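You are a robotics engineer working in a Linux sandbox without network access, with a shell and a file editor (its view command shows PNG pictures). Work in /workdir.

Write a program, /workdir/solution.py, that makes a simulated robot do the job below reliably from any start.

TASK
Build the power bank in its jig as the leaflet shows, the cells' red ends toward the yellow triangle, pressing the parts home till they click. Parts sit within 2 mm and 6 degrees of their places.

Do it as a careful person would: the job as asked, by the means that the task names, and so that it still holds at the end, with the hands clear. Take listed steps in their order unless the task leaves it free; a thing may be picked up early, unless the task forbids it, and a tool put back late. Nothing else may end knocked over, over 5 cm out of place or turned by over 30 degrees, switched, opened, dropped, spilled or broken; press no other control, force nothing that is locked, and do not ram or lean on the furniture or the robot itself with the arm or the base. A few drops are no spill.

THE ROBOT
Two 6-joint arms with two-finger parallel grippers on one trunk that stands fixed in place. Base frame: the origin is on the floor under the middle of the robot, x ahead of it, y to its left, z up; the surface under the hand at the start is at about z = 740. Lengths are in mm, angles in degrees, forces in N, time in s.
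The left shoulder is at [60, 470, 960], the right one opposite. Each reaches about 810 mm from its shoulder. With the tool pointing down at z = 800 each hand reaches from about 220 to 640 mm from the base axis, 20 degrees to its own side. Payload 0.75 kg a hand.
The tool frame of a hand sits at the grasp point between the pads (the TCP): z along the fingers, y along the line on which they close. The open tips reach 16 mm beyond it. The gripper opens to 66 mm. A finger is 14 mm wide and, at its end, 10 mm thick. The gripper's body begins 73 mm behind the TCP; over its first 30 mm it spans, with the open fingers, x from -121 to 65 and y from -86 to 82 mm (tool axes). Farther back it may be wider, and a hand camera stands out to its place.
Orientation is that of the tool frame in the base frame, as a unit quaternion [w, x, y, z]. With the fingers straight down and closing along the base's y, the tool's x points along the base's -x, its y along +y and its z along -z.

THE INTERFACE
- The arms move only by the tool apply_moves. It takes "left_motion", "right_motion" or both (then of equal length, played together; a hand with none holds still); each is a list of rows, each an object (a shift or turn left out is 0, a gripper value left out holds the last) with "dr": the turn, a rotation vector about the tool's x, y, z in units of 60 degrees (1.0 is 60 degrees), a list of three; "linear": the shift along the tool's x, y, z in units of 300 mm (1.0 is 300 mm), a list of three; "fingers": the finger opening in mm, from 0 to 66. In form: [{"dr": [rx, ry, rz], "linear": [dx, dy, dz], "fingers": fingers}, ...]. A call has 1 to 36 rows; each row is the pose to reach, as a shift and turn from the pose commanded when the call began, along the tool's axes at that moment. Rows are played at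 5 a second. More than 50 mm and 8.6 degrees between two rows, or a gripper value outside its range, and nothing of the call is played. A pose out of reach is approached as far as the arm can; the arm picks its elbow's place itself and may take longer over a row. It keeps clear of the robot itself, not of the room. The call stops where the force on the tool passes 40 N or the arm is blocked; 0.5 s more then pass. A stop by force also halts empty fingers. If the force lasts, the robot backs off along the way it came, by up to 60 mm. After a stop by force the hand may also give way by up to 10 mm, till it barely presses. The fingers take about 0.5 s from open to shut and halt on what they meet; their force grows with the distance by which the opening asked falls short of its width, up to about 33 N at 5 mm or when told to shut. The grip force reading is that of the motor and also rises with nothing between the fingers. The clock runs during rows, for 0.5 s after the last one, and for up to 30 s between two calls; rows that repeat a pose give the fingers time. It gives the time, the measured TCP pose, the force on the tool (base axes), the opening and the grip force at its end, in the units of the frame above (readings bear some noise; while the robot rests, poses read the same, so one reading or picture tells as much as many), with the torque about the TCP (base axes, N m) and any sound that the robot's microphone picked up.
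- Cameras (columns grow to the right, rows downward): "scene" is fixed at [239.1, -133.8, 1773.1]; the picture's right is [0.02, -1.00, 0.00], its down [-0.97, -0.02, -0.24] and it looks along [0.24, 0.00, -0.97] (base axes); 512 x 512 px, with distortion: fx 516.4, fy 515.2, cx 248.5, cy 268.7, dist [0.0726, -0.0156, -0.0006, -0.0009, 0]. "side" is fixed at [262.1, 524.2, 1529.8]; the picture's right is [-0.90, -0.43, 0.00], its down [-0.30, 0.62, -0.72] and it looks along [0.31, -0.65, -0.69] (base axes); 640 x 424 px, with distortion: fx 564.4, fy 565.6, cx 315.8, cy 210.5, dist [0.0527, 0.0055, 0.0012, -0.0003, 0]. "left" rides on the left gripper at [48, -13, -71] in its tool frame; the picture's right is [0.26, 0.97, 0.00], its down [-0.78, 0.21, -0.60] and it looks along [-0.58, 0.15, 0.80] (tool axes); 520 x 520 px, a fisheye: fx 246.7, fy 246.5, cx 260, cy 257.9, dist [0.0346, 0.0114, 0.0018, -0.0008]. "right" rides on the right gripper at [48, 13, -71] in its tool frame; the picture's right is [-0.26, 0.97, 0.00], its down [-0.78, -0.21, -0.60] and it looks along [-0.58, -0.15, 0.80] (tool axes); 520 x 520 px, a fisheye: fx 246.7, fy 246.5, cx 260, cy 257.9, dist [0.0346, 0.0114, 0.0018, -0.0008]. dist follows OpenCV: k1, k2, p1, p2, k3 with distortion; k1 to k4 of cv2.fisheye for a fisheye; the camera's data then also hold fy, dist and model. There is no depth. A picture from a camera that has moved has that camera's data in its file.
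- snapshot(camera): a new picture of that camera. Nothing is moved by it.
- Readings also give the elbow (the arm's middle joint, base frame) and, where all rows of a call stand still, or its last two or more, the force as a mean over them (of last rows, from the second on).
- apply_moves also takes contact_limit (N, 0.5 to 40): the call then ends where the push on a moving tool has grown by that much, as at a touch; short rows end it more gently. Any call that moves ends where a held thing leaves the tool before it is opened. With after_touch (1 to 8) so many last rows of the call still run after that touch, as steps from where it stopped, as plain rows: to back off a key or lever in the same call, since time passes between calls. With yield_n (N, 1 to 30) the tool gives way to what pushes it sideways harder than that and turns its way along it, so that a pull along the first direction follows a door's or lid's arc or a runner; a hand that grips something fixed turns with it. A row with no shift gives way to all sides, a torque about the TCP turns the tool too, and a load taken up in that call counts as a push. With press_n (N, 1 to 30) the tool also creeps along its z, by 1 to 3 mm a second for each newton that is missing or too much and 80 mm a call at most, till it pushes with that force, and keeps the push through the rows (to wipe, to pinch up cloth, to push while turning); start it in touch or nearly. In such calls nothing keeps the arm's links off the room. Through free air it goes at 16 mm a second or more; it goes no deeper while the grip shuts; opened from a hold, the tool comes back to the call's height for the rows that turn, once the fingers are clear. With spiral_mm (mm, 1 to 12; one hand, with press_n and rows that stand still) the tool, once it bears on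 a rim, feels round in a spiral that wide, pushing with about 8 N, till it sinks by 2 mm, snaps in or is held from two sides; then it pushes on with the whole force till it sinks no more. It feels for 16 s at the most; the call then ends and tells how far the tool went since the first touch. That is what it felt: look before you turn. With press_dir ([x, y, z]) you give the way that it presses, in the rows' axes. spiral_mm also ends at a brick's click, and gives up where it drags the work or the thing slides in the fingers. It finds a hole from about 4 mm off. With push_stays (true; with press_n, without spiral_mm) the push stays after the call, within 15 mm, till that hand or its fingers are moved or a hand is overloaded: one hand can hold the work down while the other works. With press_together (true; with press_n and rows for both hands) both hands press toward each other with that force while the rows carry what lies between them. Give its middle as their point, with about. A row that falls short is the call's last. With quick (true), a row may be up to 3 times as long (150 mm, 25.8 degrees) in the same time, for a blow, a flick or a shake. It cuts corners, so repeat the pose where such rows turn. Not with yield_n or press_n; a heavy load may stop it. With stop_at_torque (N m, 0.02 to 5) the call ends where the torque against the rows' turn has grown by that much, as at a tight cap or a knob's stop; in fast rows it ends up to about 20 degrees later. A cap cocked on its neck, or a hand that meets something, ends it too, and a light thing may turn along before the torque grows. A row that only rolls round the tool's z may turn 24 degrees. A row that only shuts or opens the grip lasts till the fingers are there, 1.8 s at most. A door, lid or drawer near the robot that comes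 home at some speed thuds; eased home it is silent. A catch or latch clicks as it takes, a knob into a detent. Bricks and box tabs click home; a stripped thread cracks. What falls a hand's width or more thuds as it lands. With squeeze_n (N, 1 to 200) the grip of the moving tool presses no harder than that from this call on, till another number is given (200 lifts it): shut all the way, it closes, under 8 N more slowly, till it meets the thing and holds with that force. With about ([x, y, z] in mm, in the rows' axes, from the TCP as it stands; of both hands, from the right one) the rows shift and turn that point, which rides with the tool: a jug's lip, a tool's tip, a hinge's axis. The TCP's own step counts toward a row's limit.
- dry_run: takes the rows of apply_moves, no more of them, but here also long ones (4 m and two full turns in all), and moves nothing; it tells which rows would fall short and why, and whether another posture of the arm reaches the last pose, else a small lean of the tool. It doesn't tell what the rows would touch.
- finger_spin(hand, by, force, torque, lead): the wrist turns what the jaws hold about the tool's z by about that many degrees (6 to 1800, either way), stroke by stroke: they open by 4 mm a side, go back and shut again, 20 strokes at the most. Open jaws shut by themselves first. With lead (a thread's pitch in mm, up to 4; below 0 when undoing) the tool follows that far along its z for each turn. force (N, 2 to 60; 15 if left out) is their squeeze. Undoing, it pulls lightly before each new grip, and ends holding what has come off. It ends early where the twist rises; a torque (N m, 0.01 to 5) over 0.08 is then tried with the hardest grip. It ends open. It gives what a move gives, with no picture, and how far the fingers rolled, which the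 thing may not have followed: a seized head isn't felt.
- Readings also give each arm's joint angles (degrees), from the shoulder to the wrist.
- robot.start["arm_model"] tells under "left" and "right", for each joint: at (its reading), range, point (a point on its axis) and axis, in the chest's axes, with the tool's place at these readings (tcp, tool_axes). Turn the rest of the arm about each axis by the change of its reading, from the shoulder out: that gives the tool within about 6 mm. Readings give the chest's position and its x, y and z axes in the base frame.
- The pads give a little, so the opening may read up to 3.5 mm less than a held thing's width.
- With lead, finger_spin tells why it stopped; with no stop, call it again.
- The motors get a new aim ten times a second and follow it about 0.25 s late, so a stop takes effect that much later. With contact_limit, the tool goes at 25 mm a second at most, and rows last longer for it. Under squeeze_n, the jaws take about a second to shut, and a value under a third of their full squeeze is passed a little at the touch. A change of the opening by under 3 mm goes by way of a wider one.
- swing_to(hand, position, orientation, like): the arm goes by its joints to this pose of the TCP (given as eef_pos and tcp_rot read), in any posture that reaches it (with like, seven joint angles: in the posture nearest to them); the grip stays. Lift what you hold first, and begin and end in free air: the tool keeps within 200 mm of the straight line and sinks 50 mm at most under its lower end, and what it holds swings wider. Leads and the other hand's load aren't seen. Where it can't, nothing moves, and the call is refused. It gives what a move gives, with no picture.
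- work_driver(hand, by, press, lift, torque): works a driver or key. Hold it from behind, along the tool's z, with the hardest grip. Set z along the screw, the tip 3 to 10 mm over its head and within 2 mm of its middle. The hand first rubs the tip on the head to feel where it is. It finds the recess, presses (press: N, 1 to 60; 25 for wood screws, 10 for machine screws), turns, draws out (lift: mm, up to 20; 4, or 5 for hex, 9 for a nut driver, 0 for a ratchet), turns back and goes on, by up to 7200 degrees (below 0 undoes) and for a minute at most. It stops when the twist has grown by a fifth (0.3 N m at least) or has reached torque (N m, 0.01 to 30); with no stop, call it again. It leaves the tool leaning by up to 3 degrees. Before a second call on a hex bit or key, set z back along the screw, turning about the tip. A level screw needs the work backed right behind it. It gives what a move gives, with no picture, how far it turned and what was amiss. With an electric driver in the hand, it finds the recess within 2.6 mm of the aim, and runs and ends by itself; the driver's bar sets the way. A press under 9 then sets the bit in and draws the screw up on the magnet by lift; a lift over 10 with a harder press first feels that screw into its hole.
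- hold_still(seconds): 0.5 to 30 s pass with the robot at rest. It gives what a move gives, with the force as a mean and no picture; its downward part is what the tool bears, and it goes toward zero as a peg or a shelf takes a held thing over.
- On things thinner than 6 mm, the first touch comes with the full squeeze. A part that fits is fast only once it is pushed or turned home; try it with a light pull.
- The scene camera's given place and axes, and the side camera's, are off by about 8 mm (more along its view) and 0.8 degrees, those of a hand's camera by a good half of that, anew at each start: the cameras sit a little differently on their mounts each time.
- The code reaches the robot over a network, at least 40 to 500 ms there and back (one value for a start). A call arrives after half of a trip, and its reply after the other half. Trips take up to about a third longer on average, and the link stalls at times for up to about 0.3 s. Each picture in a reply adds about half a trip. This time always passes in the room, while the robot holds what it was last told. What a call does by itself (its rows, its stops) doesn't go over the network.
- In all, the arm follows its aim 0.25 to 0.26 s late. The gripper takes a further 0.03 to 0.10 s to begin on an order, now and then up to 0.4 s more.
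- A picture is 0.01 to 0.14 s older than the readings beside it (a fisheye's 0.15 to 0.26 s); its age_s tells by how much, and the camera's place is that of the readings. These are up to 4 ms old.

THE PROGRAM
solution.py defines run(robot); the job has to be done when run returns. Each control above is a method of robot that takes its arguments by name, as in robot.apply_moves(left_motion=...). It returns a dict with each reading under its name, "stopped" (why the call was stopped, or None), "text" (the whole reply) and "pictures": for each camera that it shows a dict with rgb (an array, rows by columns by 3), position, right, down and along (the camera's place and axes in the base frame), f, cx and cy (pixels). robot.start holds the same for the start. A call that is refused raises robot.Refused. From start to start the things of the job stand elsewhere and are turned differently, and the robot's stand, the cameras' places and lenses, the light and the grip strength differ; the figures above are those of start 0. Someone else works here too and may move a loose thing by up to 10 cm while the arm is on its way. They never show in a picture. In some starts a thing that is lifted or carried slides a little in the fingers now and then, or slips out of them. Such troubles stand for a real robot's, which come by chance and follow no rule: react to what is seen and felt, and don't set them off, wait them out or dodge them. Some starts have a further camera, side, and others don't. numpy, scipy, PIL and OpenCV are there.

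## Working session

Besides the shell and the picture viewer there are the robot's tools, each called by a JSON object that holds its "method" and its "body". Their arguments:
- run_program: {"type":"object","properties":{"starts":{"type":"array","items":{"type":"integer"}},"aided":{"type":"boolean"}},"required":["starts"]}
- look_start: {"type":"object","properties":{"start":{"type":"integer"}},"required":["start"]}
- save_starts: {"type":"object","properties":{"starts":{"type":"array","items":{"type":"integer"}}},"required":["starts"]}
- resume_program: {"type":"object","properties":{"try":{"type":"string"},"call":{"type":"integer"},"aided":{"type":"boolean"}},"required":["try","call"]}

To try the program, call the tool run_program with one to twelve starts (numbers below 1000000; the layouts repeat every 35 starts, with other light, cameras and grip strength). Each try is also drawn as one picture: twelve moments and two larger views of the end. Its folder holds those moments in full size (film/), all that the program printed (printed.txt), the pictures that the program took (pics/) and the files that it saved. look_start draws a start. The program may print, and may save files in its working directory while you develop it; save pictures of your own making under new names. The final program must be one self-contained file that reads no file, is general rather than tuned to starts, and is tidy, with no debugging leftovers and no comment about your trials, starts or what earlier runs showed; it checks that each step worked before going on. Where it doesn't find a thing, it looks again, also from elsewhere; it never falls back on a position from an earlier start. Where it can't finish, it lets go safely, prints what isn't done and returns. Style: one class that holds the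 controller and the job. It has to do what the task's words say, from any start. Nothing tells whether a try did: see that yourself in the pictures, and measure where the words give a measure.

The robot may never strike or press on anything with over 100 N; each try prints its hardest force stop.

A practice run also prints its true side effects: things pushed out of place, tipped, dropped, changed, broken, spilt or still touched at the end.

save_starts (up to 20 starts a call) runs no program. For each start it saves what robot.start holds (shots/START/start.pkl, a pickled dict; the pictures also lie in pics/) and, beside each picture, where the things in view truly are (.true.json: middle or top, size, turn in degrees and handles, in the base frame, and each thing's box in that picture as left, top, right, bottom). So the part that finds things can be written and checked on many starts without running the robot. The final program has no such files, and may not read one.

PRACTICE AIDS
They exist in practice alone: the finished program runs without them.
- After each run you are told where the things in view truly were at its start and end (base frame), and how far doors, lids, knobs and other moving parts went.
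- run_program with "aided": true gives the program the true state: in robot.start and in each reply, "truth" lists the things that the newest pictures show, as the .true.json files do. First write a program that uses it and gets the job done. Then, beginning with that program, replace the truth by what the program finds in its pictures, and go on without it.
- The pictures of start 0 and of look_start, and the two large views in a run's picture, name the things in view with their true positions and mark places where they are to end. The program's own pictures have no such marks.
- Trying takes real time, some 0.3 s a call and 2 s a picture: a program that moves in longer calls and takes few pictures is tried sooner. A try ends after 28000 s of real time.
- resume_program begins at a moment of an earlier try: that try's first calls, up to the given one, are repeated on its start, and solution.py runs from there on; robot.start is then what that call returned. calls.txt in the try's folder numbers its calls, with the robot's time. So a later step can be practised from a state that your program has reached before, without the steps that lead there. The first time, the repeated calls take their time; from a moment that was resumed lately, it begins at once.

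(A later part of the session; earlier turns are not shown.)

```bash
cd /workdir; ls; wc -l src/*.py lib/*.py
```

```text
__pycache__
an1.py
an2.py
an3.py
an4.py
fv.py
lib
meas.pkl
meas.py
pics
plantest.py
py
runs
scratch
sfm.py
shots
solution.py
src
src_old1
start0
t1.py
t2.py
t3.py
t4.py
tab.py
tab2.py
tools_montage.py
v
    85 src/a_head.py
    58 src/b_solids.py
    85 src/c_models.py
   246 src/d_vision.py
    75 src/e_arms.py
   158 src/f_grips.py
   184 src/g_search.py
   225 src/h_control.py
   305 src/i_sight.py
   148 src/j_plan.py
   207 src/k_job.py
    78 src/l_run.py
    32 lib/base.py
    25 lib/ctl.py
    39 lib/dev.py
    28 lib/dv.py
    84 lib/exp.py
    23 lib/kin.py
    32 lib/ortho.py
    17 lib/plot.py
    49 lib/pm.py
    97 lib/trace.py
  2280 total
```

```bash
cd /workdir; cat src/a_head.py src/b_solids.py src/c_models.py
```

```text
"""Builds the power bank in its jig.

Every part is described by a few convex solids. Their edges are fitted to the
pictures of the hand cameras, which gives the place of a part, its seat in the
fingers and the place of the jig. The same fits calibrate the arms. The joints'
friction is compensated in joint space.

Lengths are in mm; poses are 4 x 4 matrices; angles are in radians unless a
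function says otherwise.
"""
from contextlib import suppress
from itertools import product
from types import SimpleNamespace as Record

import cv2
import numpy as np
from scipy.optimize import linprog
from scipy.spatial import ConvexHull

cv2.setNumThreads(1)

DEG = np.pi / 180
UP = np.array([0.0, 0.0, 1.0])
TABLE = 740.0


# ---------------------------------------------------------------- rigid poses

def shift(x=0.0, y=0.0, z=0.0):
    pose = np.eye(4)
    pose[:3, 3] = x, y, z
    return pose


def twist(step):
    """The pose that turns by the rotation vector step[3:] and shifts by step[:3]."""
    pose = shift(*step[:3])
    pose[:3, :3] = cv2.Rodrigues(np.array(step[3:], float))[0]
    return pose


def turn(x=0.0, y=0.0, z=0.0):
    """The pose that turns by a rotation vector given in degrees."""
    return twist([0, 0, 0, x * DEG, y * DEG, z * DEG])


def untwist(pose):
    rot = pose[:3, :3]
    axis = np.array([rot[2, 1] - rot[1, 2], rot[0, 2] - rot[2, 0], rot[1, 0] - rot[0, 1]]) / 2
    sine, cosine = np.linalg.norm(axis), (np.trace(rot) - 1) / 2
    if cosine < -0.99:
        return np.r_[pose[:3, 3], cv2.Rodrigues(rot)[0].ravel()]
    return np.r_[pose[:3, 3], axis * np.arctan2(sine, cosine) / max(sine, 1e-12)]


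def inverse(pose):
    result = np.eye(4)
    result[:3, :3] = pose[:3, :3].T
    result[:3, 3] = -pose[:3, :3].T @ pose[:3, 3]
    return result


def apply(pose, points):
    return np.asarray(points, float) @ pose[:3, :3].T + pose[:3, 3]


def unit(vectors):
    return vectors / np.maximum(np.linalg.norm(vectors, axis=-1, keepdims=True), 1e-12)


def heading(pose):
    """The direction of a pose's x axis on the table, in degrees."""
    return np.arctan2(pose[1, 0], pose[0, 0]) / DEG


def spun(pose, yaw):
    """A pose turned about the vertical through its origin by yaw degrees."""
    return shift(*pose[:3, 3]) @ turn(z=yaw) @ shift(*-pose[:3, 3]) @ pose


def spread(*sigmas):
    """Standard deviations of three shifts in mm and three turns in degrees."""
    return np.array(sigmas, float) * [1, 1, 1, DEG, DEG, DEG]


# --------------------------------------------------------------------- solids

def box(x0, x1, y0, y1, z0, z1):
    return np.array(list(product((x0, x1), (y0, y1), (z0, z1))), float)


def slab(length, width, z0, z1, radius=0.0):
    """A centred block whose upright edges may be rounded."""
    if not radius:
        return box(-length / 2, length / 2, -width / 2, width / 2, z0, z1)
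    return np.array([(sx * (length / 2 - radius + radius * np.cos(a)),
                      sy * (width / 2 - radius + radius * np.sin(a)), z)
                     for sx, sy, z in product((1, -1), (1, -1), (z0, z1))
                     for a in np.linspace(0, np.pi / 2, 5)])


def rod(*rings, axis=2, at=(0, 0, 0)):
    """A solid of revolution from rings, each a radius and a place along the axis."""
    angles = np.arange(20) * np.pi / 10
    points = np.array([(1.008 * r * np.cos(a), 1.008 * r * np.sin(a), z)
                       for r, z in rings for a in angles])
    return np.roll(points, axis + 1, axis=1) + at


def mirrored(points, *axes):
    copies = [np.array(points, float)]
    for axis in axes:
        copies += [copy * np.where(np.arange(3) == axis, -1, 1) for copy in copies]
    return copies


def shape(*groups):
    """Faces and edges of convex solids; a group is a colour followed by corner lists."""
    planes, colours, owners, edges, solids = [], [], [], [], []
    for colour, *members in groups:
        for corners in members:
            hull = ConvexHull(corners)
            faces = []
            for plane in hull.equations:
                if not any(np.abs(plane - face).max() < 1e-5 for face in faces):
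                    faces.append(plane)
            faces = np.array(faces)
            lies_on = np.abs(corners @ faces[:, :3].T + faces[:, 3]) < 1e-5
            shared = lies_on.T.astype(int) @ lies_on
            for i, j in zip(*np.nonzero(np.triu(shared >= 2, 1))):
                ends = corners[lies_on[:, i] & lies_on[:, j]]
                edges.append([ends[0], ends[-1], faces[i, :3], faces[j, :3]])
            planes += list(faces)
            colours += [colour] * len(faces)
            owners += [len(solids)] * len(faces)
            solids.append(corners)
    corners = np.vstack(solids)
    return Record(planes=np.array(planes, np.float32), colours=np.array(colours, float),
                  owners=np.array(owners), starts=np.searchsorted(owners, range(len(solids))),
                  edges=np.array(edges), solids=solids, low=corners.min(0), high=corners.max(0),
                  corners=box(*np.c_[corners.min(0), corners.max(0)].ravel()))


# --------------------------------------------------------------------- models
# A part's origin is its middle; built in, its x axis points to the jig's triangle.

WOOD, BLUE, ORANGE, RUST = (205, 165, 115), (85, 125, 155), (190, 100, 55), (150, 75, 45)
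SLATE, GREY, WHITE, BLACK = (72, 78, 88), (92, 93, 95), (215, 210, 198), (42, 41, 42)
YELLOW, GREEN, RED, NAVY = (205, 170, 35), (70, 135, 70), (200, 40, 35), (40, 65, 130)
SILVER, SKY, PAPER = (175, 175, 178), (140, 170, 190), (195, 190, 178)


def part_shape(height, *groups):
    """A shape whose solids are given from its underside up."""
    return shape(*[(colour, *[solid - (0, 0, height / 2) for solid in solids]) for colour, *solids in groups])


def jig_shape():
    end = np.vstack([box(88.4, 94.4, 12.4, 30.4, 12.5, 23.7), box(90.25, 94.4, 12.4, 30.4, 26.5, 26.5)[::2]])
    side = np.vstack([box(76.4, 88.4, 24.4, 30.4, 12.5, 23.7), box(76.4, 88.4, 26.25, 30.4, 26.5, 26.5)[::2]])
    triangle = np.array([(x, y, z) for x, y in ((96, 12), (96, -12), (112.9, 0)) for z in (12.5, 25.4)])
    return shape((SLATE, slab(226.6, 82.8, 0, 12.5)), (GREY, slab(167.6, 31.6, 12.5, 19.4)),
                 (WHITE, *mirrored(end, 0, 1), *mirrored(side, 0, 1)), (YELLOW, triangle))


def cradles_shape():
    rails = [slab(39, 1.4, 5, 9) + (x, y + side, 0) for x, y, side in product((-8, -106), (-48, -107.5), (-10, 10))]
    rails += [slab(1.4, 20.5, 5, 9) + (x + side, -107, 0) for x, side in product((120.5, 67), (-4.8, 4.8))]
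    stands = [slab(length, width, 5, 13) + (x, y, 0) for x, y, length, width in (
        (-52, 108, 150, 30), (-52, 28, 150, 30), (100, 108, 12, 24), (100, 50, 7, 12), (100, -40, 9, 14))]
    return shape((SLATE, *rails, *stands))


def lower_shell_shape():
    ribs = [box(x0, x1, -20.6, 20.6, 2, 11.7)
            for x0, x1 in ((-81.55, -80.4), (-57.95, -56.1), (9.95, 12.36), (78.5, 81.46))]
    signs = [sign + (x, 0, 0) for x in (0, 68.5)
             for mark in (box(-48, -45, 6, 16, 2, 2.05), box(-1, 2, 6, 16, 2, 2.05), box(-4.5, 5.5, 9.5, 12.5, 2, 2.05))
             for sign in mirrored(mark, 1)]
    return part_shape(
        13.4, (RUST, slab(175.8, 45.2, 0, 2), *mirrored(box(-80.4, -57.95, 13, 20.6, 2, 7.7), 1)),
        (ORANGE, *mirrored(box(-87.9, 87.9, 22.6, 23.9, 0, 11.2), 1), *mirrored(box(-80, 80, 20.6, 21.8, 2, 13.4), 1),
         *mirrored(box(86.4, 87.9, 17.5, 22.6, 2, 11.2), 0, 1), *ribs, box(-56.1, 78.5, -1.45, 1.45, 2, 11.1)),
        (BLACK, *signs))


def upper_shell_shape():
    roof = [box(*extent, 8.8, 10.8) for extent in (
        (-87.9, -75.5, -23.9, 23.9), (-62.8, 87.9, -23.9, 23.9), (-75.5, -62.8, 17.2, 23.9),
        (-75.5, -62.8, -7, -3.5), (-75.5, -62.8, -23.9, -17), (-75.5, -74.3, -17, -7), (-64.1, -62.8, -17, -7))]
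    return part_shape(10.8, (ORANGE, *roof, *mirrored(box(-87.9, 87.9, 22.4, 23.9, 0, 8.8), 1),
                             *mirrored(box(86.4, 87.9, 17.4, 22.4, 0, 8.8), 0, 1)))


def panel_shape(colour, *marks):
    return part_shape(18.6, (colour, slab(6, 33.9, 0, 18.6), slab(1.6, 38.7, 0, 18.6)), *marks)


def finger_shapes(side):
    """The wedge of a finger and the bulk behind it, with the tip on the closing plane."""
    wedge = np.vstack([box(-5, 5, 0, 1.5, 16, 16)[::2], box(-22.7, 14.85, 4.9, 23.6, -34, -34)[::2]])
    bulk = [box(-26, 17, 4.9, 27.5, -75, -34), rod((9.5, 5), (9.5, 27.5), axis=1, at=(15.5, 0, -49))]
    return [shape((BLACK, *[solid * (1, side, 1) + (4, 0, 0) for solid in solids])) for solids in ([wedge], bulk)]


FINGERS = {side: finger_shapes(side) for side in (1, -1)}
DESK = shape((WOOD, box(100, 1300, -1500, 1500, TABLE - 40, TABLE)))
BACKDROP = shape(((150, 145, 135), box(-3000, 3000, -3000, 3000, 100, 200)))
JIG = jig_shape()
TRAY = shape((BLUE, slab(299.2, 279.2, 0, 5, 8)))
CRADLES = cradles_shape()
LOWER_SHELL = lower_shell_shape()
UPPER_SHELL = upper_shell_shape()
CELL = shape((GREEN, rod((9, -32.3), (9, 25), axis=0)), (RED, rod((9, 25), (9, 32.3), axis=0)),
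             (GREY, *mirrored(rod((8.2, 32.3), (8.2, 32.35), axis=0), 0)))
CHARGE_BOARD = part_shape(
    5, (NAVY, slab(22, 40, 0, 1.6)), (SILVER, rod((2.2, 1.6), (2.2, 5), at=(0, -12, 0))),
    (BLACK, *mirrored(box(6.1, 7.15, -4.3, 18, 1.6, 1.9), 0), box(-7.15, 7.15, -4.3, -3.2, 1.6, 1.9),
     box(-7.15, 7.15, 16.9, 18, 1.6, 1.9)))
BUTTON = part_shape(15, (BLACK, rod((4.5, 0), (4.5, 14.2), (3.8, 15))))
INDICATOR = part_shape(9.6, (WHITE, slab(12, 20, 0, 9)), (BLACK, slab(10.2, 18.1, 9, 9.05)),
                       (SKY, *[box(-3.6, 3.6, y - 1.5, y + 1.5, 9.05, 9.1) for y in (-6.3, -2.1, 2.1, 6.3)]))
TORCH_PANEL = panel_shape(WHITE, (YELLOW, *[box(3, 3.1, y - 3, y + 3, 6.3, 12.3) for y in (-10, 0, 10)]))
PORT_PANEL = panel_shape(BLACK, (SILVER, box(-3.1, -3, 0, 14.2, 5.6, 12.6), box(-3.1, -3, -13.4, -3.6, 6.9, 11.3)),
                         (NAVY, box(-3.15, -3.1, 1.2, 13, 6.8, 11.4)), (BLACK, box(-3.15, -3.1, -12.2, -4.8, 8.1, 10.1)))
WINDOW = part_shape(3, (BLACK, slab(17, 25, 1.8, 3, 2), slab(12, 20, 0, 1.8)))
```

```bash
cd /workdir; cat src/d_vision.py src/e_arms.py src/f_grips.py
```

```text
# --------------------------------------------------------------------- vision

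OPPONENT = np.array([[0.3, 0.3, 0.3], [0.9, -0.9, 0.0], [0.5, 0.5, -1.0]], np.float32)


def camera_pose(picture):
    left, _, right = np.linalg.svd(np.array([picture[k] for k in ("right", "down", "along")], float).T)
    pose = shift(*picture["position"])
    pose[:3, :3] = left @ right
    return pose


def view_of(picture):
    """A picture with its lens and the pose of its camera."""
    rgb = np.ascontiguousarray(picture["rgb"][..., :3])
    return Record(rgb=rgb, tones=rgb.astype(np.float32) @ OPPONENT.T, pose=camera_pose(picture),
                  fisheye=picture.get("model") == "fisheye",
                  dist=np.r_[picture.get("dist", []), np.zeros(5)][:5],
                  focal=np.array([picture["f"], picture.get("fy", picture["f"])], float),
                  centre=np.array([picture["cx"], picture["cy"]], float),
                  usable=np.ones(rgb.shape[:2], np.uint8), fingers=[])


def project(view, points):
    """The pixels of points in the base frame."""
    local = (points - view.pose[:3, 3]) @ view.pose[:3, :3]
    k = view.dist
    if view.fisheye:
        radius = np.hypot(local[..., 0], local[..., 1]) + 1e-9
        angle = np.arctan2(radius, local[..., 2])
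        square = np.minimum(angle * angle, 2.5)
        bent = angle * (1 + square * (k[0] + square * (k[1] + square * (k[2] + square * k[3]))))
        flat = local[..., :2] * (bent / radius)[..., None]
    else:
        depth = np.maximum(local[..., 2], 1.0)
        x, y = local[..., 0] / depth, local[..., 1] / depth
        square = np.minimum(x * x + y * y, 1.5)
        scale = 1 + square * (k[0] + square * (k[1] + square * k[4]))
        flat = np.stack([x * scale + 2 * k[2] * x * y + k[3] * (square + 2 * x * x),
                         y * scale + k[2] * (square + 2 * y * y) + 2 * k[3] * x * y], -1)
    return flat * view.focal + view.centre


def sample(image, pixels, mode=cv2.INTER_LINEAR):
    """An image's values at a two-dimensional array of pixels."""
    return cv2.remap(image, pixels.astype(np.float32), None, mode)


def in_sight(view, pixels):
    return sample(view.usable, pixels[None], cv2.INTER_NEAREST)[0] > 0


def body(model, pose, barred=False):
    """A model in a pose; no part is sought on a barred body."""
    return Record(model=model, pose=pose, barred=barred)


def cast(bodies, origin, rays, favoured=0):
    """The depth, shaded colour and index of the body that each ray meets first.

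    So many of the first bodies are seen even where they have sunk a little into the others.
    """
    depth = np.full(len(rays), np.inf)
    colour = np.zeros((len(rays), 3))
    owner = np.full(len(rays), -1)
    for index, thing in enumerate(bodies):
        model, rot = thing.model, thing.pose[:3, :3]
        start, along = (origin - thing.pose[:3, 3]) @ rot, rays @ rot + 1e-9
        first, second = (model.low - start) / along, (model.high - start) / along
        enter, leave = np.minimum(first, second).max(1), np.maximum(first, second).min(1)
        near = np.flatnonzero((enter <= leave + 1e-3) & (leave > 0) & (enter < depth))
        height = (model.planes[:, :3] @ start + model.planes[:, 3]).astype(np.float32)[:, None]
        for begin in range(0, len(near), 2000):
            chosen = near[begin:begin + 2000]
            slope = model.planes[:, :3] @ along[chosen].T.astype(np.float32)
            slope[slope == 0] = 1e-9
            reach = -height / slope
            entries = np.where(slope < 0, reach, np.float32(-1))
            enter = np.maximum.reduceat(entries, model.starts)
            leave = np.minimum.reduceat(np.where(slope > 0, reach, np.float32(1e9)), model.starts)
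            enter = np.where((enter < leave) & (enter > 0), enter, np.inf)
            solid, enter = enter.argmin(0), enter.min(0) + 1.5 * (index >= favoured > 0)
            hit = enter < depth[chosen]
            face = (entries[:, hit] * (model.owners[:, None] == solid[hit])).argmax(0)
            light = 0.62 + 0.38 * np.clip(model.planes[face, :3] @ rot[2], -0.3, 1)
            chosen = chosen[hit]
            depth[chosen], owner[chosen] = enter[hit], index
            colour[chosen] = model.colours[face] * light[:, None]
    return depth, colour, owner


def outline(view, group, others, spacing=3.0):
    """Points on the visible edges of a group of bodies, with the contrast expected there."""
    origin = view.pose[:3, 3]
    points, tangents = [], []
    for thing in group:
        edges = thing.model.edges @ thing.pose[:3, :3].T
        first, last = edges[:, 0] + thing.pose[:3, 3], edges[:, 1] + thing.pose[:3, 3]
        facing = np.einsum("ijk,ik->ij", edges[:, 2:], origin - first) > 0
        crease = np.einsum("ij,ij->i", edges[:, 2], edges[:, 3]) < 0.85
        drawn = (facing[:, 0] != facing[:, 1]) | (crease & facing[:, 0])
        first, last = first[drawn], last[drawn]
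        length = np.linalg.norm(project(view, last) - project(view, first), axis=1)
        count = np.where(length > 0.8, np.clip(np.round(length / spacing), 1, 70), 0).astype(int)
        edge = np.repeat(np.arange(len(count)), count)
        part = (np.arange(len(edge)) - np.repeat(np.cumsum(count) - count, count) + 0.5) / count[edge]
        points.append(first[edge] + part[:, None] * (last - first)[edge])
        tangents.append(unit(last - first)[edge])
    points, tangents = np.vstack(points), np.vstack(tangents)
    if len(points):
        seen = in_sight(view, project(view, points))
        points, tangents = points[seen], tangents[seen]
    bodies = group + others + view.fingers
    distance = np.linalg.norm(points - origin, axis=1)
    rays = (points - origin) / distance[:, None]
    aside = unit(np.cross(rays, tangents)) / view.focal[0]
    seen = cast(bodies, origin, rays, len(group))[0] > distance - 0.15
    points, tangents, rays, aside = points[seen], tangents[seen], rays[seen], aside[seen]
    _, colour, owner = cast(bodies, origin, np.vstack([rays + 0.8 * aside, rays - 0.8 * aside]), len(group))
    colour, owner = colour.reshape(2, -1, 3), owner.reshape(2, -1)
    contrast = (colour[0] - colour[1]) @ OPPONENT.T
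    strength = np.linalg.norm(contrast, axis=1)
    keep = (strength > 7) & (owner >= 0).all(0) & (owner < len(group)).any(0)
    return Record(points=points[keep], tangents=tangents[keep], contrast=unit(contrast[keep]),
                  weight=np.minimum(strength[keep] / 45, 1.0), view=view)


def edge_normals(edges, motion):
    """The pixels of moved edge points and the directions across their edges."""
    view = edges.view
    points, tangents = apply(motion, edges.points), edges.tangents @ motion[:3, :3].T
    pixels = project(view, points)
    along = unit(project(view, points + 0.1 * tangents) - pixels)
    return pixels, along, np.stack([-along[:, 1], along[:, 0]], 1)


def edge_response(change, contrast):
    """How well changes of tone agree with the expected contrast, from 0 to 1."""
    agreed = np.maximum((change * contrast).sum(-1), 0)
    return agreed * agreed / ((np.linalg.norm(change, axis=-1) + 1e-3) * (agreed + 14))


def probe(edges, motion, reach):
    """For each edge point, the three best edges in the picture within reach pixels."""
    pixels, along, across = edge_normals(edges, motion)
    steps = np.arange(-2 * reach - 3, 2 * reach + 4) / 2
    line = pixels[:, None] + steps[:, None] * across[:, None]
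    profile = sum(sample(edges.view.tones, line + side * along[:, None]) for side in (-1, 0, 1)) / 3
    change = (profile[:, 4:] + profile[:, 3:-1] - profile[:, 1:-3] - profile[:, :-4]) / 1.5
    slope = (change * edges.contrast[:, None]).sum(-1)
    before, middle, after = slope[:, :-2], slope[:, 1:-1], slope[:, 2:]
    quality = edge_response(change, edges.contrast[:, None])[:, 1:-1]
    quality = quality * ((middle >= before) & (middle > after) & (middle > 3))
    place = steps[3:-3] + 0.25 * (after - before) / np.maximum(2 * middle - before - after, 1e-6)
    best = np.argsort(-quality, axis=1)[:, :3]
    return Record(pixels=pixels, across=across, place=np.take_along_axis(place, best, 1),
                  quality=np.take_along_axis(quality, best, 1))


def best_slide(edges, reach):
    """The shift in the base frame, across the line of sight, that best lays edges on the picture."""
    view = edges.view
    pick = np.unique(np.linspace(0, len(edges.points) - 1, 220).astype(int))
    points, weight = edges.points[pick], edges.weight[pick]
    pixels, _, across = (values[pick] for values in edge_normals(edges, np.eye(4)))
    middle = np.average(points, 0, np.linalg.norm(points - view.pose[:3, 3], axis=1) ** -2)
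    sight = middle - view.pose[:3, 3]
    size = np.linalg.norm(sight) / view.focal[0]
    first = unit(np.cross(sight, view.pose[:3, 1]))
    axes = np.array([first, unit(np.cross(sight, first))]) * size
    flow = np.stack([project(view, points + axis) - pixels for axis in axes], 1)
    stride = max(1.0, reach / size / 18)
    steps = np.arange(-reach / size, reach / size + 1e-6, stride)
    grid = np.array([step for step in product(steps, steps) if np.hypot(*step) <= reach / size] or [(0, 0)])
    moved = pixels[:, None] + grid @ flow
    aside = (0.7 + 0.6 * stride) * across[:, None]
    change = sample(view.tones, moved + aside) - sample(view.tones, moved - aside)
    score = weight @ edge_response(change, edges.contrast[pick, None])
    score *= 1 - 0.1 * (grid ** 2).sum(1) * (size / reach) ** 2
    return grid[score.argmax()] @ axes


def edge_slopes(edges, motion, across, handle):
    """How far each point moves across its edge for the six motions of the handle frame."""
    points = apply(motion, edges.points)
    pixels = project(edges.view, points)
    gradient = np.stack([((project(edges.view, points + 0.05 * axis) - pixels) * across).sum(1) / 0.05
                         for axis in handle[:3, :3].T], 1)
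    return np.hstack([gradient, np.cross(apply(inverse(handle), points), gradient)])


def matches(found, offset, width):
    """The distance to the likeliest edge of each point, and the trust it deserves."""
    errors = found.place - offset[:, None]
    trust = found.quality / (1 + (errors / width) ** 2) ** 2
    best = trust.argmax(1)[:, None]
    return np.take_along_axis(errors, best, 1)[:, 0], np.take_along_axis(trust, best, 1)[:, 0]


def fit(views, group, others, handle, sigma, search=0.0, reaches=(6, 3, 2), start=None, rigid=False):
    """Moves a group of bodies onto its edges in the views.

    The motion is sought in the frame handle, where sigma tells how far it may be expected
    to go. search is how far to look for the group first; with rigid, the others go along.
    The result holds the motion, the share of the edges that was found, and what the
    pictures alone tell about the motion.
    """
    def motion_of(values):
        return handle @ twist(values) @ inverse(handle)

    def traced(values):
        moved = [body(thing.model, motion_of(values) @ thing.pose) for thing in group + others]
        sets = [outline(view, moved[:len(group)], moved[len(group):] if rigid else others) for view in views]
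        return [edges for edges in sets if len(edges.points) >= 8], inverse(motion_of(values))

    step = np.zeros(6) if start is None else np.array(start, float)
    result = Record(motion=np.eye(4), step=step, score=0.0, count=0, handle=handle,
                    information=np.zeros((6, 6)), pull=np.zeros(6))
    sets, back = traced(step)
    if sets and search:
        step[:3] += best_slide(sets[-1], search) @ handle[:3, :3]
        sets, back = traced(step)
    for stage, reach in enumerate(reaches):
        if stage == len(reaches) - 1 and stage:
            sets, back = traced(step)
        if not sets:
            return result
        found = [probe(edges, motion_of(step) @ back, reach) for edges in sets]
        for width in (0.7 * reach, 0.5 * reach, 0.4 * reach, 0.35 * reach):
            information, pull, agreed, total = np.zeros((6, 6)), np.zeros(6), 0.0, 0.0
            motion = motion_of(step) @ back
            for edges, hits in zip(sets, found):
                offset = ((project(edges.view, apply(motion, edges.points)) - hits.pixels) * hits.across).sum(1)
                errors, trust = matches(hits, offset, width)
                slopes = edge_slopes(edges, motion, hits.across, shift(*(handle[:3, :3] @ step[:3])) @ handle)
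                weight = trust * edges.weight / (0.3 + 0.5 * width ** 2)
                information += slopes.T @ (slopes * weight[:, None])
                pull += slopes.T @ (weight * errors)
                agreed += edges.weight @ np.minimum(matches(hits, offset, 1.5)[1] / 0.6, 1)
                total += edges.weight.sum()
            step = step + np.linalg.solve(information + np.diag(sigma ** -2.0), pull - step / sigma ** 2)
    result.motion, result.step, result.score, result.count = motion_of(step), step, agreed / total, total
    result.information, result.pull = information, step / sigma ** 2
    return result


# ----------------------------------------------------------------------- arms
# Joint angles are in degrees: waist, shoulder, elbow, swivel, pitch and roll.

LINK, CRANK, HAND, TIP = 300.0, 60.0, 200.0, 16.0
REACH = 591.0
JOINT_LOW = np.array([-120, -95, 10, -150, 12, -168])
JOINT_HIGH = np.array([120, 69, 165, 150, 121, 168])
STIFFNESS = np.array([100, 265, 227, 37, 37, 20]) * 1000 * DEG
FRICTION = np.array([0.09, 0.9, 0.3, 0.07, 0.14, 0.12])
DOWN = np.diag([-1.0, 1.0, -1.0, 1.0])


def tool_pose(shoulder, joints):
    waist, lift, elbow, swivel, pitch, roll = joints
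    return (shift(*shoulder) @ turn(z=waist) @ turn(y=lift) @ shift(CRANK, 0, LINK) @ turn(y=elbow)
            @ shift(z=LINK) @ turn(z=swivel) @ turn(y=pitch) @ turn(z=roll) @ shift(z=HAND))


def joint_angles(shoulder, poses):
    """The joint angles for a tool pose, or for an array of them."""
    x, y, z = np.moveaxis(poses[..., :3, 3] - HAND * poses[..., :3, 2] - shoulder, -1, 0)
    upper, crank = np.hypot(LINK, CRANK), np.arctan2(CRANK, LINK)
    bend = np.arccos(np.clip((x * x + y * y + z * z - upper ** 2 - LINK ** 2) / (2 * upper * LINK), -1, 1))
    lift = np.arctan2(np.hypot(x, y), z) - np.arctan2(LINK * np.sin(bend), upper + LINK * np.cos(bend))
    waist = np.arctan2(y, x)
    cosine, sine = np.cos(waist)[..., None], np.sin(waist)[..., None]
    out, aside = cosine * poses[..., 0, :] + sine * poses[..., 1, :], cosine * poses[..., 1, :] - sine * poses[..., 0, :]
    cosine, sine = np.cos(lift + bend)[..., None], np.sin(lift + bend)[..., None]
    across, along = cosine * out - sine * poses[..., 2, :], sine * out + cosine * poses[..., 2, :]
    return np.stack([waist, lift - crank, bend + crank, np.arctan2(aside[..., 2], across[..., 2]),
                     np.arccos(np.clip(along[..., 2], -1, 1)), np.arctan2(along[..., 1], -along[..., 0])], -1) / DEG


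def within_reach(joints):
    least_elbow = 2 * np.arccos(REACH / (np.hypot(LINK, CRANK) + LINK)) + np.arctan2(CRANK, LINK)
    return (joints[..., 2] * DEG > least_elbow) & ((joints > JOINT_LOW) & (joints < JOINT_HIGH)).all(-1)


def droop(joints):
    """How far the motors must aim beyond the joints to bear the arm's weight."""
    upper, fore = np.sin(np.cumsum(joints[1:3]) * DEG)
    return np.array([0, -0.5 - 0.72 * upper - 0.54 * fore, -0.4 * fore, 0, 0, 0])


def joint_errors(calibration, joints):
    """How far the links stand off their motors: a constant, and a sag under their own weight."""
    upper, fore, hand = np.moveaxis(np.sin(np.cumsum(joints[..., [1, 2, 4]], -1) * DEG), -1, 0)
    errors = np.zeros_like(joints) + calibration[:6]
    errors[..., [1, 2, 4]] += calibration[6:9] * np.stack([(upper + fore) / 2 - 0.7, fore - 0.8, hand], -1)
    return errors


def camera_mount(side, calibration):
    """The pose of a hand's camera in the tool frame; side is 1 on the left and -1 on the right."""
    axes = np.array([[0.2558 * side, 0.9667, 0], [-0.776, 0.2049 * side, -0.5965], [-0.5765, 0.1532 * side, 0.8026]])
    place = np.array([48, -13 * side, -71]) + calibration[9:12]
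    return camera_pose(dict(right=axes[0], down=axes[1], along=axes[2], position=place)) @ turn(*calibration[12:15])


def read_pose(reply, name):
    w, *axis = unit(np.array(reply[name + "_tcp_rot"], float))
    return twist([*reply[name + "_eef_pos"], *(unit(np.array(axis)) * 2 * np.arctan2(np.linalg.norm(axis), w))])


def quaternion(pose):
    rotation = untwist(pose)[3:]
    angle = np.linalg.norm(rotation)
    return [float(value) for value in (np.cos(angle / 2), *(unit(rotation) * np.sin(angle / 2)))]


def finger_bodies(tool, gap):
    """The two wedges, followed by the two bulks."""
    return [body(FINGERS[side][piece], tool @ shift(y=side * gap / 2)) for piece in (0, 1) for side in (1, -1)]


# ---------------------------------------------------------------------- grips

def skin(corners, spacing):
    """Points all over a solid with eight corners."""
    corners = corners.reshape(2, 2, 2, 3)
    counts = [int(np.linalg.norm(np.diff(corners, axis=axis), axis=-1).max() / spacing) + 2 for axis in range(3)]
    shares = np.array(list(product(*[np.linspace(0, 1, count) for count in counts])))
    shares = shares[((shares == 0) | (shares == 1)).any(1)]
    return np.einsum("in,jn,kn,ijkl->nl", *[np.array([1 - share, share]) for share in shares.T], corners)


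WEDGE = np.where(box(0, 1, 0, 1, 0, 1)[:, 2:], box(-1, 9, 0.4, 2, 0, TIP), box(-18.7, 18.9, 4.9, 23.6, -34, 0))
FINGER_SKIN = np.vstack([skin(box(-7, 7, 0, 10, 13, TIP), 1.8), skin(box(-7, 7, 0, 10, -8, 10), 3.6), skin(WEDGE, 5)])
HAND_SKIN = np.vstack([skin(solid, 12) for solid in (
    box(-40, 40, -86, 86, -110, -73), box(30, 65, -33, 33, -100, -62), box(-121, -40, -36, 36, -120, -73),
    box(-22, 29, -50, 50, -73, -38), box(-45, 45, -45, 45, -240, -120))])
HAND_ENDS = np.array([(-121, 0, -73, 1), (65, 0, -62, 1)])
CORNER, GRAIN = np.array([160.0, -520.0]), 0.5
MARGINS = (0.5, 1.5, 3.5, 8.0)


def relief_of(bodies):
    """Height maps of bodies, each grown sideways by one of the margins."""
    heights = np.full((1320, 1840), TABLE, np.float32)
    for thing in bodies:
        model, (rot, place) = thing.model, (thing.pose[:3, :3], thing.pose[:3, 3])
        for corners, planes in zip(model.solids, np.split(model.planes, model.starts[1:])):
            corners, normals = apply(thing.pose, corners), planes[:, :3] @ rot.T
            cells = np.round((corners[:, :2] - CORNER) / GRAIN).astype(np.int32)
            low, high = np.clip(cells.min(0), 0, heights.shape), np.clip(cells.max(0) + 1, 0, heights.shape)
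            if (high <= low).any() or corners[:, 2].max() <= TABLE:
                continue
            x, y = (CORNER[axis] + GRAIN * np.arange(low[axis], high[axis]) for axis in (0, 1))
            top = np.full(high - low, corners[:, 2].max())
            for normal, offset in zip(normals, planes[:, 3] - normals @ place):
                if normal[2] > 0.1:
                    top = np.minimum(top, -(offset + normal[0] * x[:, None] + normal[1] * y) / normal[2])
            covered = cv2.fillConvexPoly(np.zeros(top.shape, np.uint8), cv2.convexHull((cells - low)[:, ::-1].copy()), 1)
            window = heights[low[0]:high[0], low[1]:high[1]]
            np.maximum(window, top * covered, out=window, casting="unsafe")
    return [cv2.dilate(heights, np.ones((int(2 * margin / GRAIN) + 1,) * 2, np.uint8)) for margin in MARGINS]


def height_at(heights, points):
    cells = np.clip(((points[..., :2] - CORNER) / GRAIN + 0.5).astype(int), 0, np.array(heights.shape) - 1)
    return heights[cells[..., 0], cells[..., 1]]


def overlap(maps, points):
    """For each height map, how far the points must rise to be above it."""
    cells = np.clip(((points[:, :2] - CORNER) / GRAIN + 0.5).astype(int), 0, np.array(maps[0].shape) - 1)
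    return np.array([(heights[cells[:, 0], cells[:, 1]] - points[:, 2]).max() for heights in maps])


def finger_overlap(relief, tool, gap):
    fingers = FINGER_SKIN + (0, gap / 2, 0)
    return overlap(relief[:3], apply(tool, np.vstack([fingers, fingers * (1, -1, 1)])))


def hand_overlap(relief, tool):
    return overlap(relief[3:], apply(tool, HAND_SKIN))[0] + 4


def apart(sort, first, second):
    """How far the corners of a kind of part lie apart in two poses, on the level and in height."""
    corners = apply(first, sort.model.corners)
    gaps = np.array([np.abs(apply(second @ twin, sort.model.corners) - corners) for twin in sort.twins])
    gaps = gaps[(gaps ** 2).sum((1, 2)).argmin()]
    return np.hypot(gaps[:, 0], gaps[:, 1]).max(), gaps[:, 2].max()


def standing(model, pose, level):
    """A pose raised or lowered so that the model stands on a level."""
    return shift(z=level - apply(pose, model.corners)[:, 2].min()) @ pose


def leaning(model, pose, relief):
    """The pose in which a model comes to rest when it is lowered onto a relief."""
    points = apply(pose, skin(model.corners, 3))
    points = points[points[:, 2] < points[:, 2].min() + 1]
    levers = np.c_[np.ones(len(points)), points[:, :2] - pose[:2, 3]]
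    rise, along, across = linprog([1, 0, 0], -levers, points[:, 2] - height_at(relief[0], points),
                                  bounds=[(None, None), (-0.5, 0.5), (-0.5, 0.5)]).x
    return shift(*pose[:3, 3]) @ twist([0, 0, rise, across, -along, 0]) @ shift(*-pose[:3, 3]) @ pose


def grips(width, yaw, point, depth, cost=0.0, corner=0, pitches=(0, 8, 16, 24, 32, 40, 47)):
    """Ways to pinch a part at a point, which the pads cover by depth.

    With yaw 0 the fingers close along the part's y. Leaning pads meet the point with
    their middle, or with their lower or upper corner if corner is 1 or -1.
    """
    found = []
    for flip, pitch in product((0, 180), sorted({sign * pitch for pitch in pitches for sign in (1, -1)})):
        touch = np.array([np.sign(-pitch) * (6.5 - depth) * corner, 0, TIP - depth])
        pose = shift(*point) @ turn(z=yaw + flip) @ DOWN @ turn(y=pitch) @ shift(*-touch)
        found.append(Record(pose=pose, width=width, touch=touch, cost=cost))
    return found


def in_stances(stances, ways):
    """Grips that are given for a part as it lies in each of some stances."""
    return [Record(**dict(vars(way), pose=inverse(stance) @ way.pose)) for stance in stances for way in ways]


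def tilting_grips(width, height, depth, corner):
    """Grips that lean so far that they can stand a part up or lay it down, from its top or its bottom."""
    return in_stances(FLAT, grips(width, 0, (0, 0, height), depth, 4, corner, (40, 45, 50, 56)))


def long_grips(width, places, height, depth, scale, cost=0, corner=0):
    """Grips across a long part; those far from its middle cost more."""
    return [way for x in places for way in grips(width, 0, (x, 0, height), depth, cost + (x / scale) ** 2, corner)]


def kind(model, colour, ways, press, stances, twins=(np.eye(4),), rest=1.0):
    """A kind of part: its grips, where to press it, how it can lie, the turns that leave it as it is,
    and how far above its seat it lies till it is pressed."""
    return Record(model=model, colour=colour, grips=ways, press=press, stances=stances, twins=np.array(twins), rest=rest)


FLAT = (np.eye(4), turn(x=180))
ON_SIDE = (turn(y=90), turn(y=-90))
PANEL_GRIPS = (grips(6, 90, (0, 0, 7), 2.2) + grips(38.7, 0, (0, 0, 6), 2.5, 3, 1) + tilting_grips(38.7, 6, 1.2, -1)
               + in_stances(ON_SIDE, grips(18.6, 90, (0, 0, 0.8), 2, 1, 1) + grips(38.7, 0, (0, 0, 0), 1.3, 3, 1)))
KINDS = {
    "lower shell": kind(LOWER_SHELL, RUST, long_grips(47.8, (0, -25, -50), -1, 4, 25), None, FLAT, rest=0),
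    "cell": kind(CELL, GREEN, long_grips(18, (0, 10, -10, 20, -20), 0, 2.5, 12) + long_grips(18, (0, 18, -18), 0, 1.2, 12, 6, 1),
                 (0, 0, 9), FLAT[:1], [turn(x=roll) for roll in (0, 8, -8, 16, -16, 22, -22, 28, -28, 33, -33)], 7),
    "charge board": kind(CHARGE_BOARD, NAVY, grips(40, 0, (0, 0, -1.7), 0.9, 0, 1) + grips(22, 90, (0, 0, -1.7), 0.9, 1, 1),
                         (0, 5, -0.6), FLAT),
    "indicator": kind(INDICATOR, WHITE, grips(20, 0, (0, 0, 2), 2.2, 0, 1) + grips(12, 90, (0, 0, 2), 2.2, 0, 1)
                      + tilting_grips(20, 2.6, 1.2, 0), (0, 0, 4.8), FLAT + ON_SIDE),
    "button": kind(BUTTON, BLACK, grips(9, 0, (0, 0, 5), 2.2, 0, 1) + tilting_grips(9, 4, 2.2, -1)
                   + in_stances(ON_SIDE[:1], grips(9, 0, (0, 0, 0), 2, 1, 1) + grips(15, 90, (0, 0, 0.5), 2, 1, 1)), (0, 0, 7.5),
                   FLAT + ON_SIDE[:1], [turn(z=yaw) for yaw in range(0, 360, 30)]),
    "torch panel": kind(TORCH_PANEL, WHITE, PANEL_GRIPS, (0, 0, 9.3), FLAT[:1] + ON_SIDE, FLAT),
    "port panel": kind(PORT_PANEL, BLACK, PANEL_GRIPS, (0, 0, 9.3), FLAT + ON_SIDE),
    "upper shell": kind(UPPER_SHELL, ORANGE, long_grips(47.8, (0, -25, -50), 0.5, 3.5, 25), (0, 0, 5.4), FLAT),
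    "window": kind(WINDOW, BLACK, grips(17, 90, (0, 0, 0.9), 1.3, 0, 1) + grips(25, 0, (0, 0, 0.9), 1.3, 0, 1),
                   (0, 0, 1.5), FLAT)}

# The leaflet's steps: each part with the place of its middle above the lower shell's underside.
STEPS = (("lower shell", 0, 0, 6.7), ("cell", -23.1, 11, 11), ("cell", 45.4, 11, 11), ("cell", -23.1, -11, 11),
         ("cell", 45.4, -11, 11), ("charge board", -69.2, 0, 10.2), ("indicator", -69.2, 6.85, 14.1),
         ("button", -69.2, -12, 16.8), ("torch panel", 84.7, 0, 11.3), ("port panel", -84.7, 0, 11.3),
         ("upper shell", 0, 0, 16.6), ("window", -69.2, 6.85, 21.7))
BED = 19.4

# Where the parts board has stands for parts.
STANDS = {"lower shell": (-52, 108), "upper shell": (-52, 28), "charge board": (100, 108), "indicator": (100, 50),
          "window": (100, -40)}


def stand_of(name):
    return shift(*STANDS[name], CRADLES.high[2] - KINDS[name].model.low[2])
```

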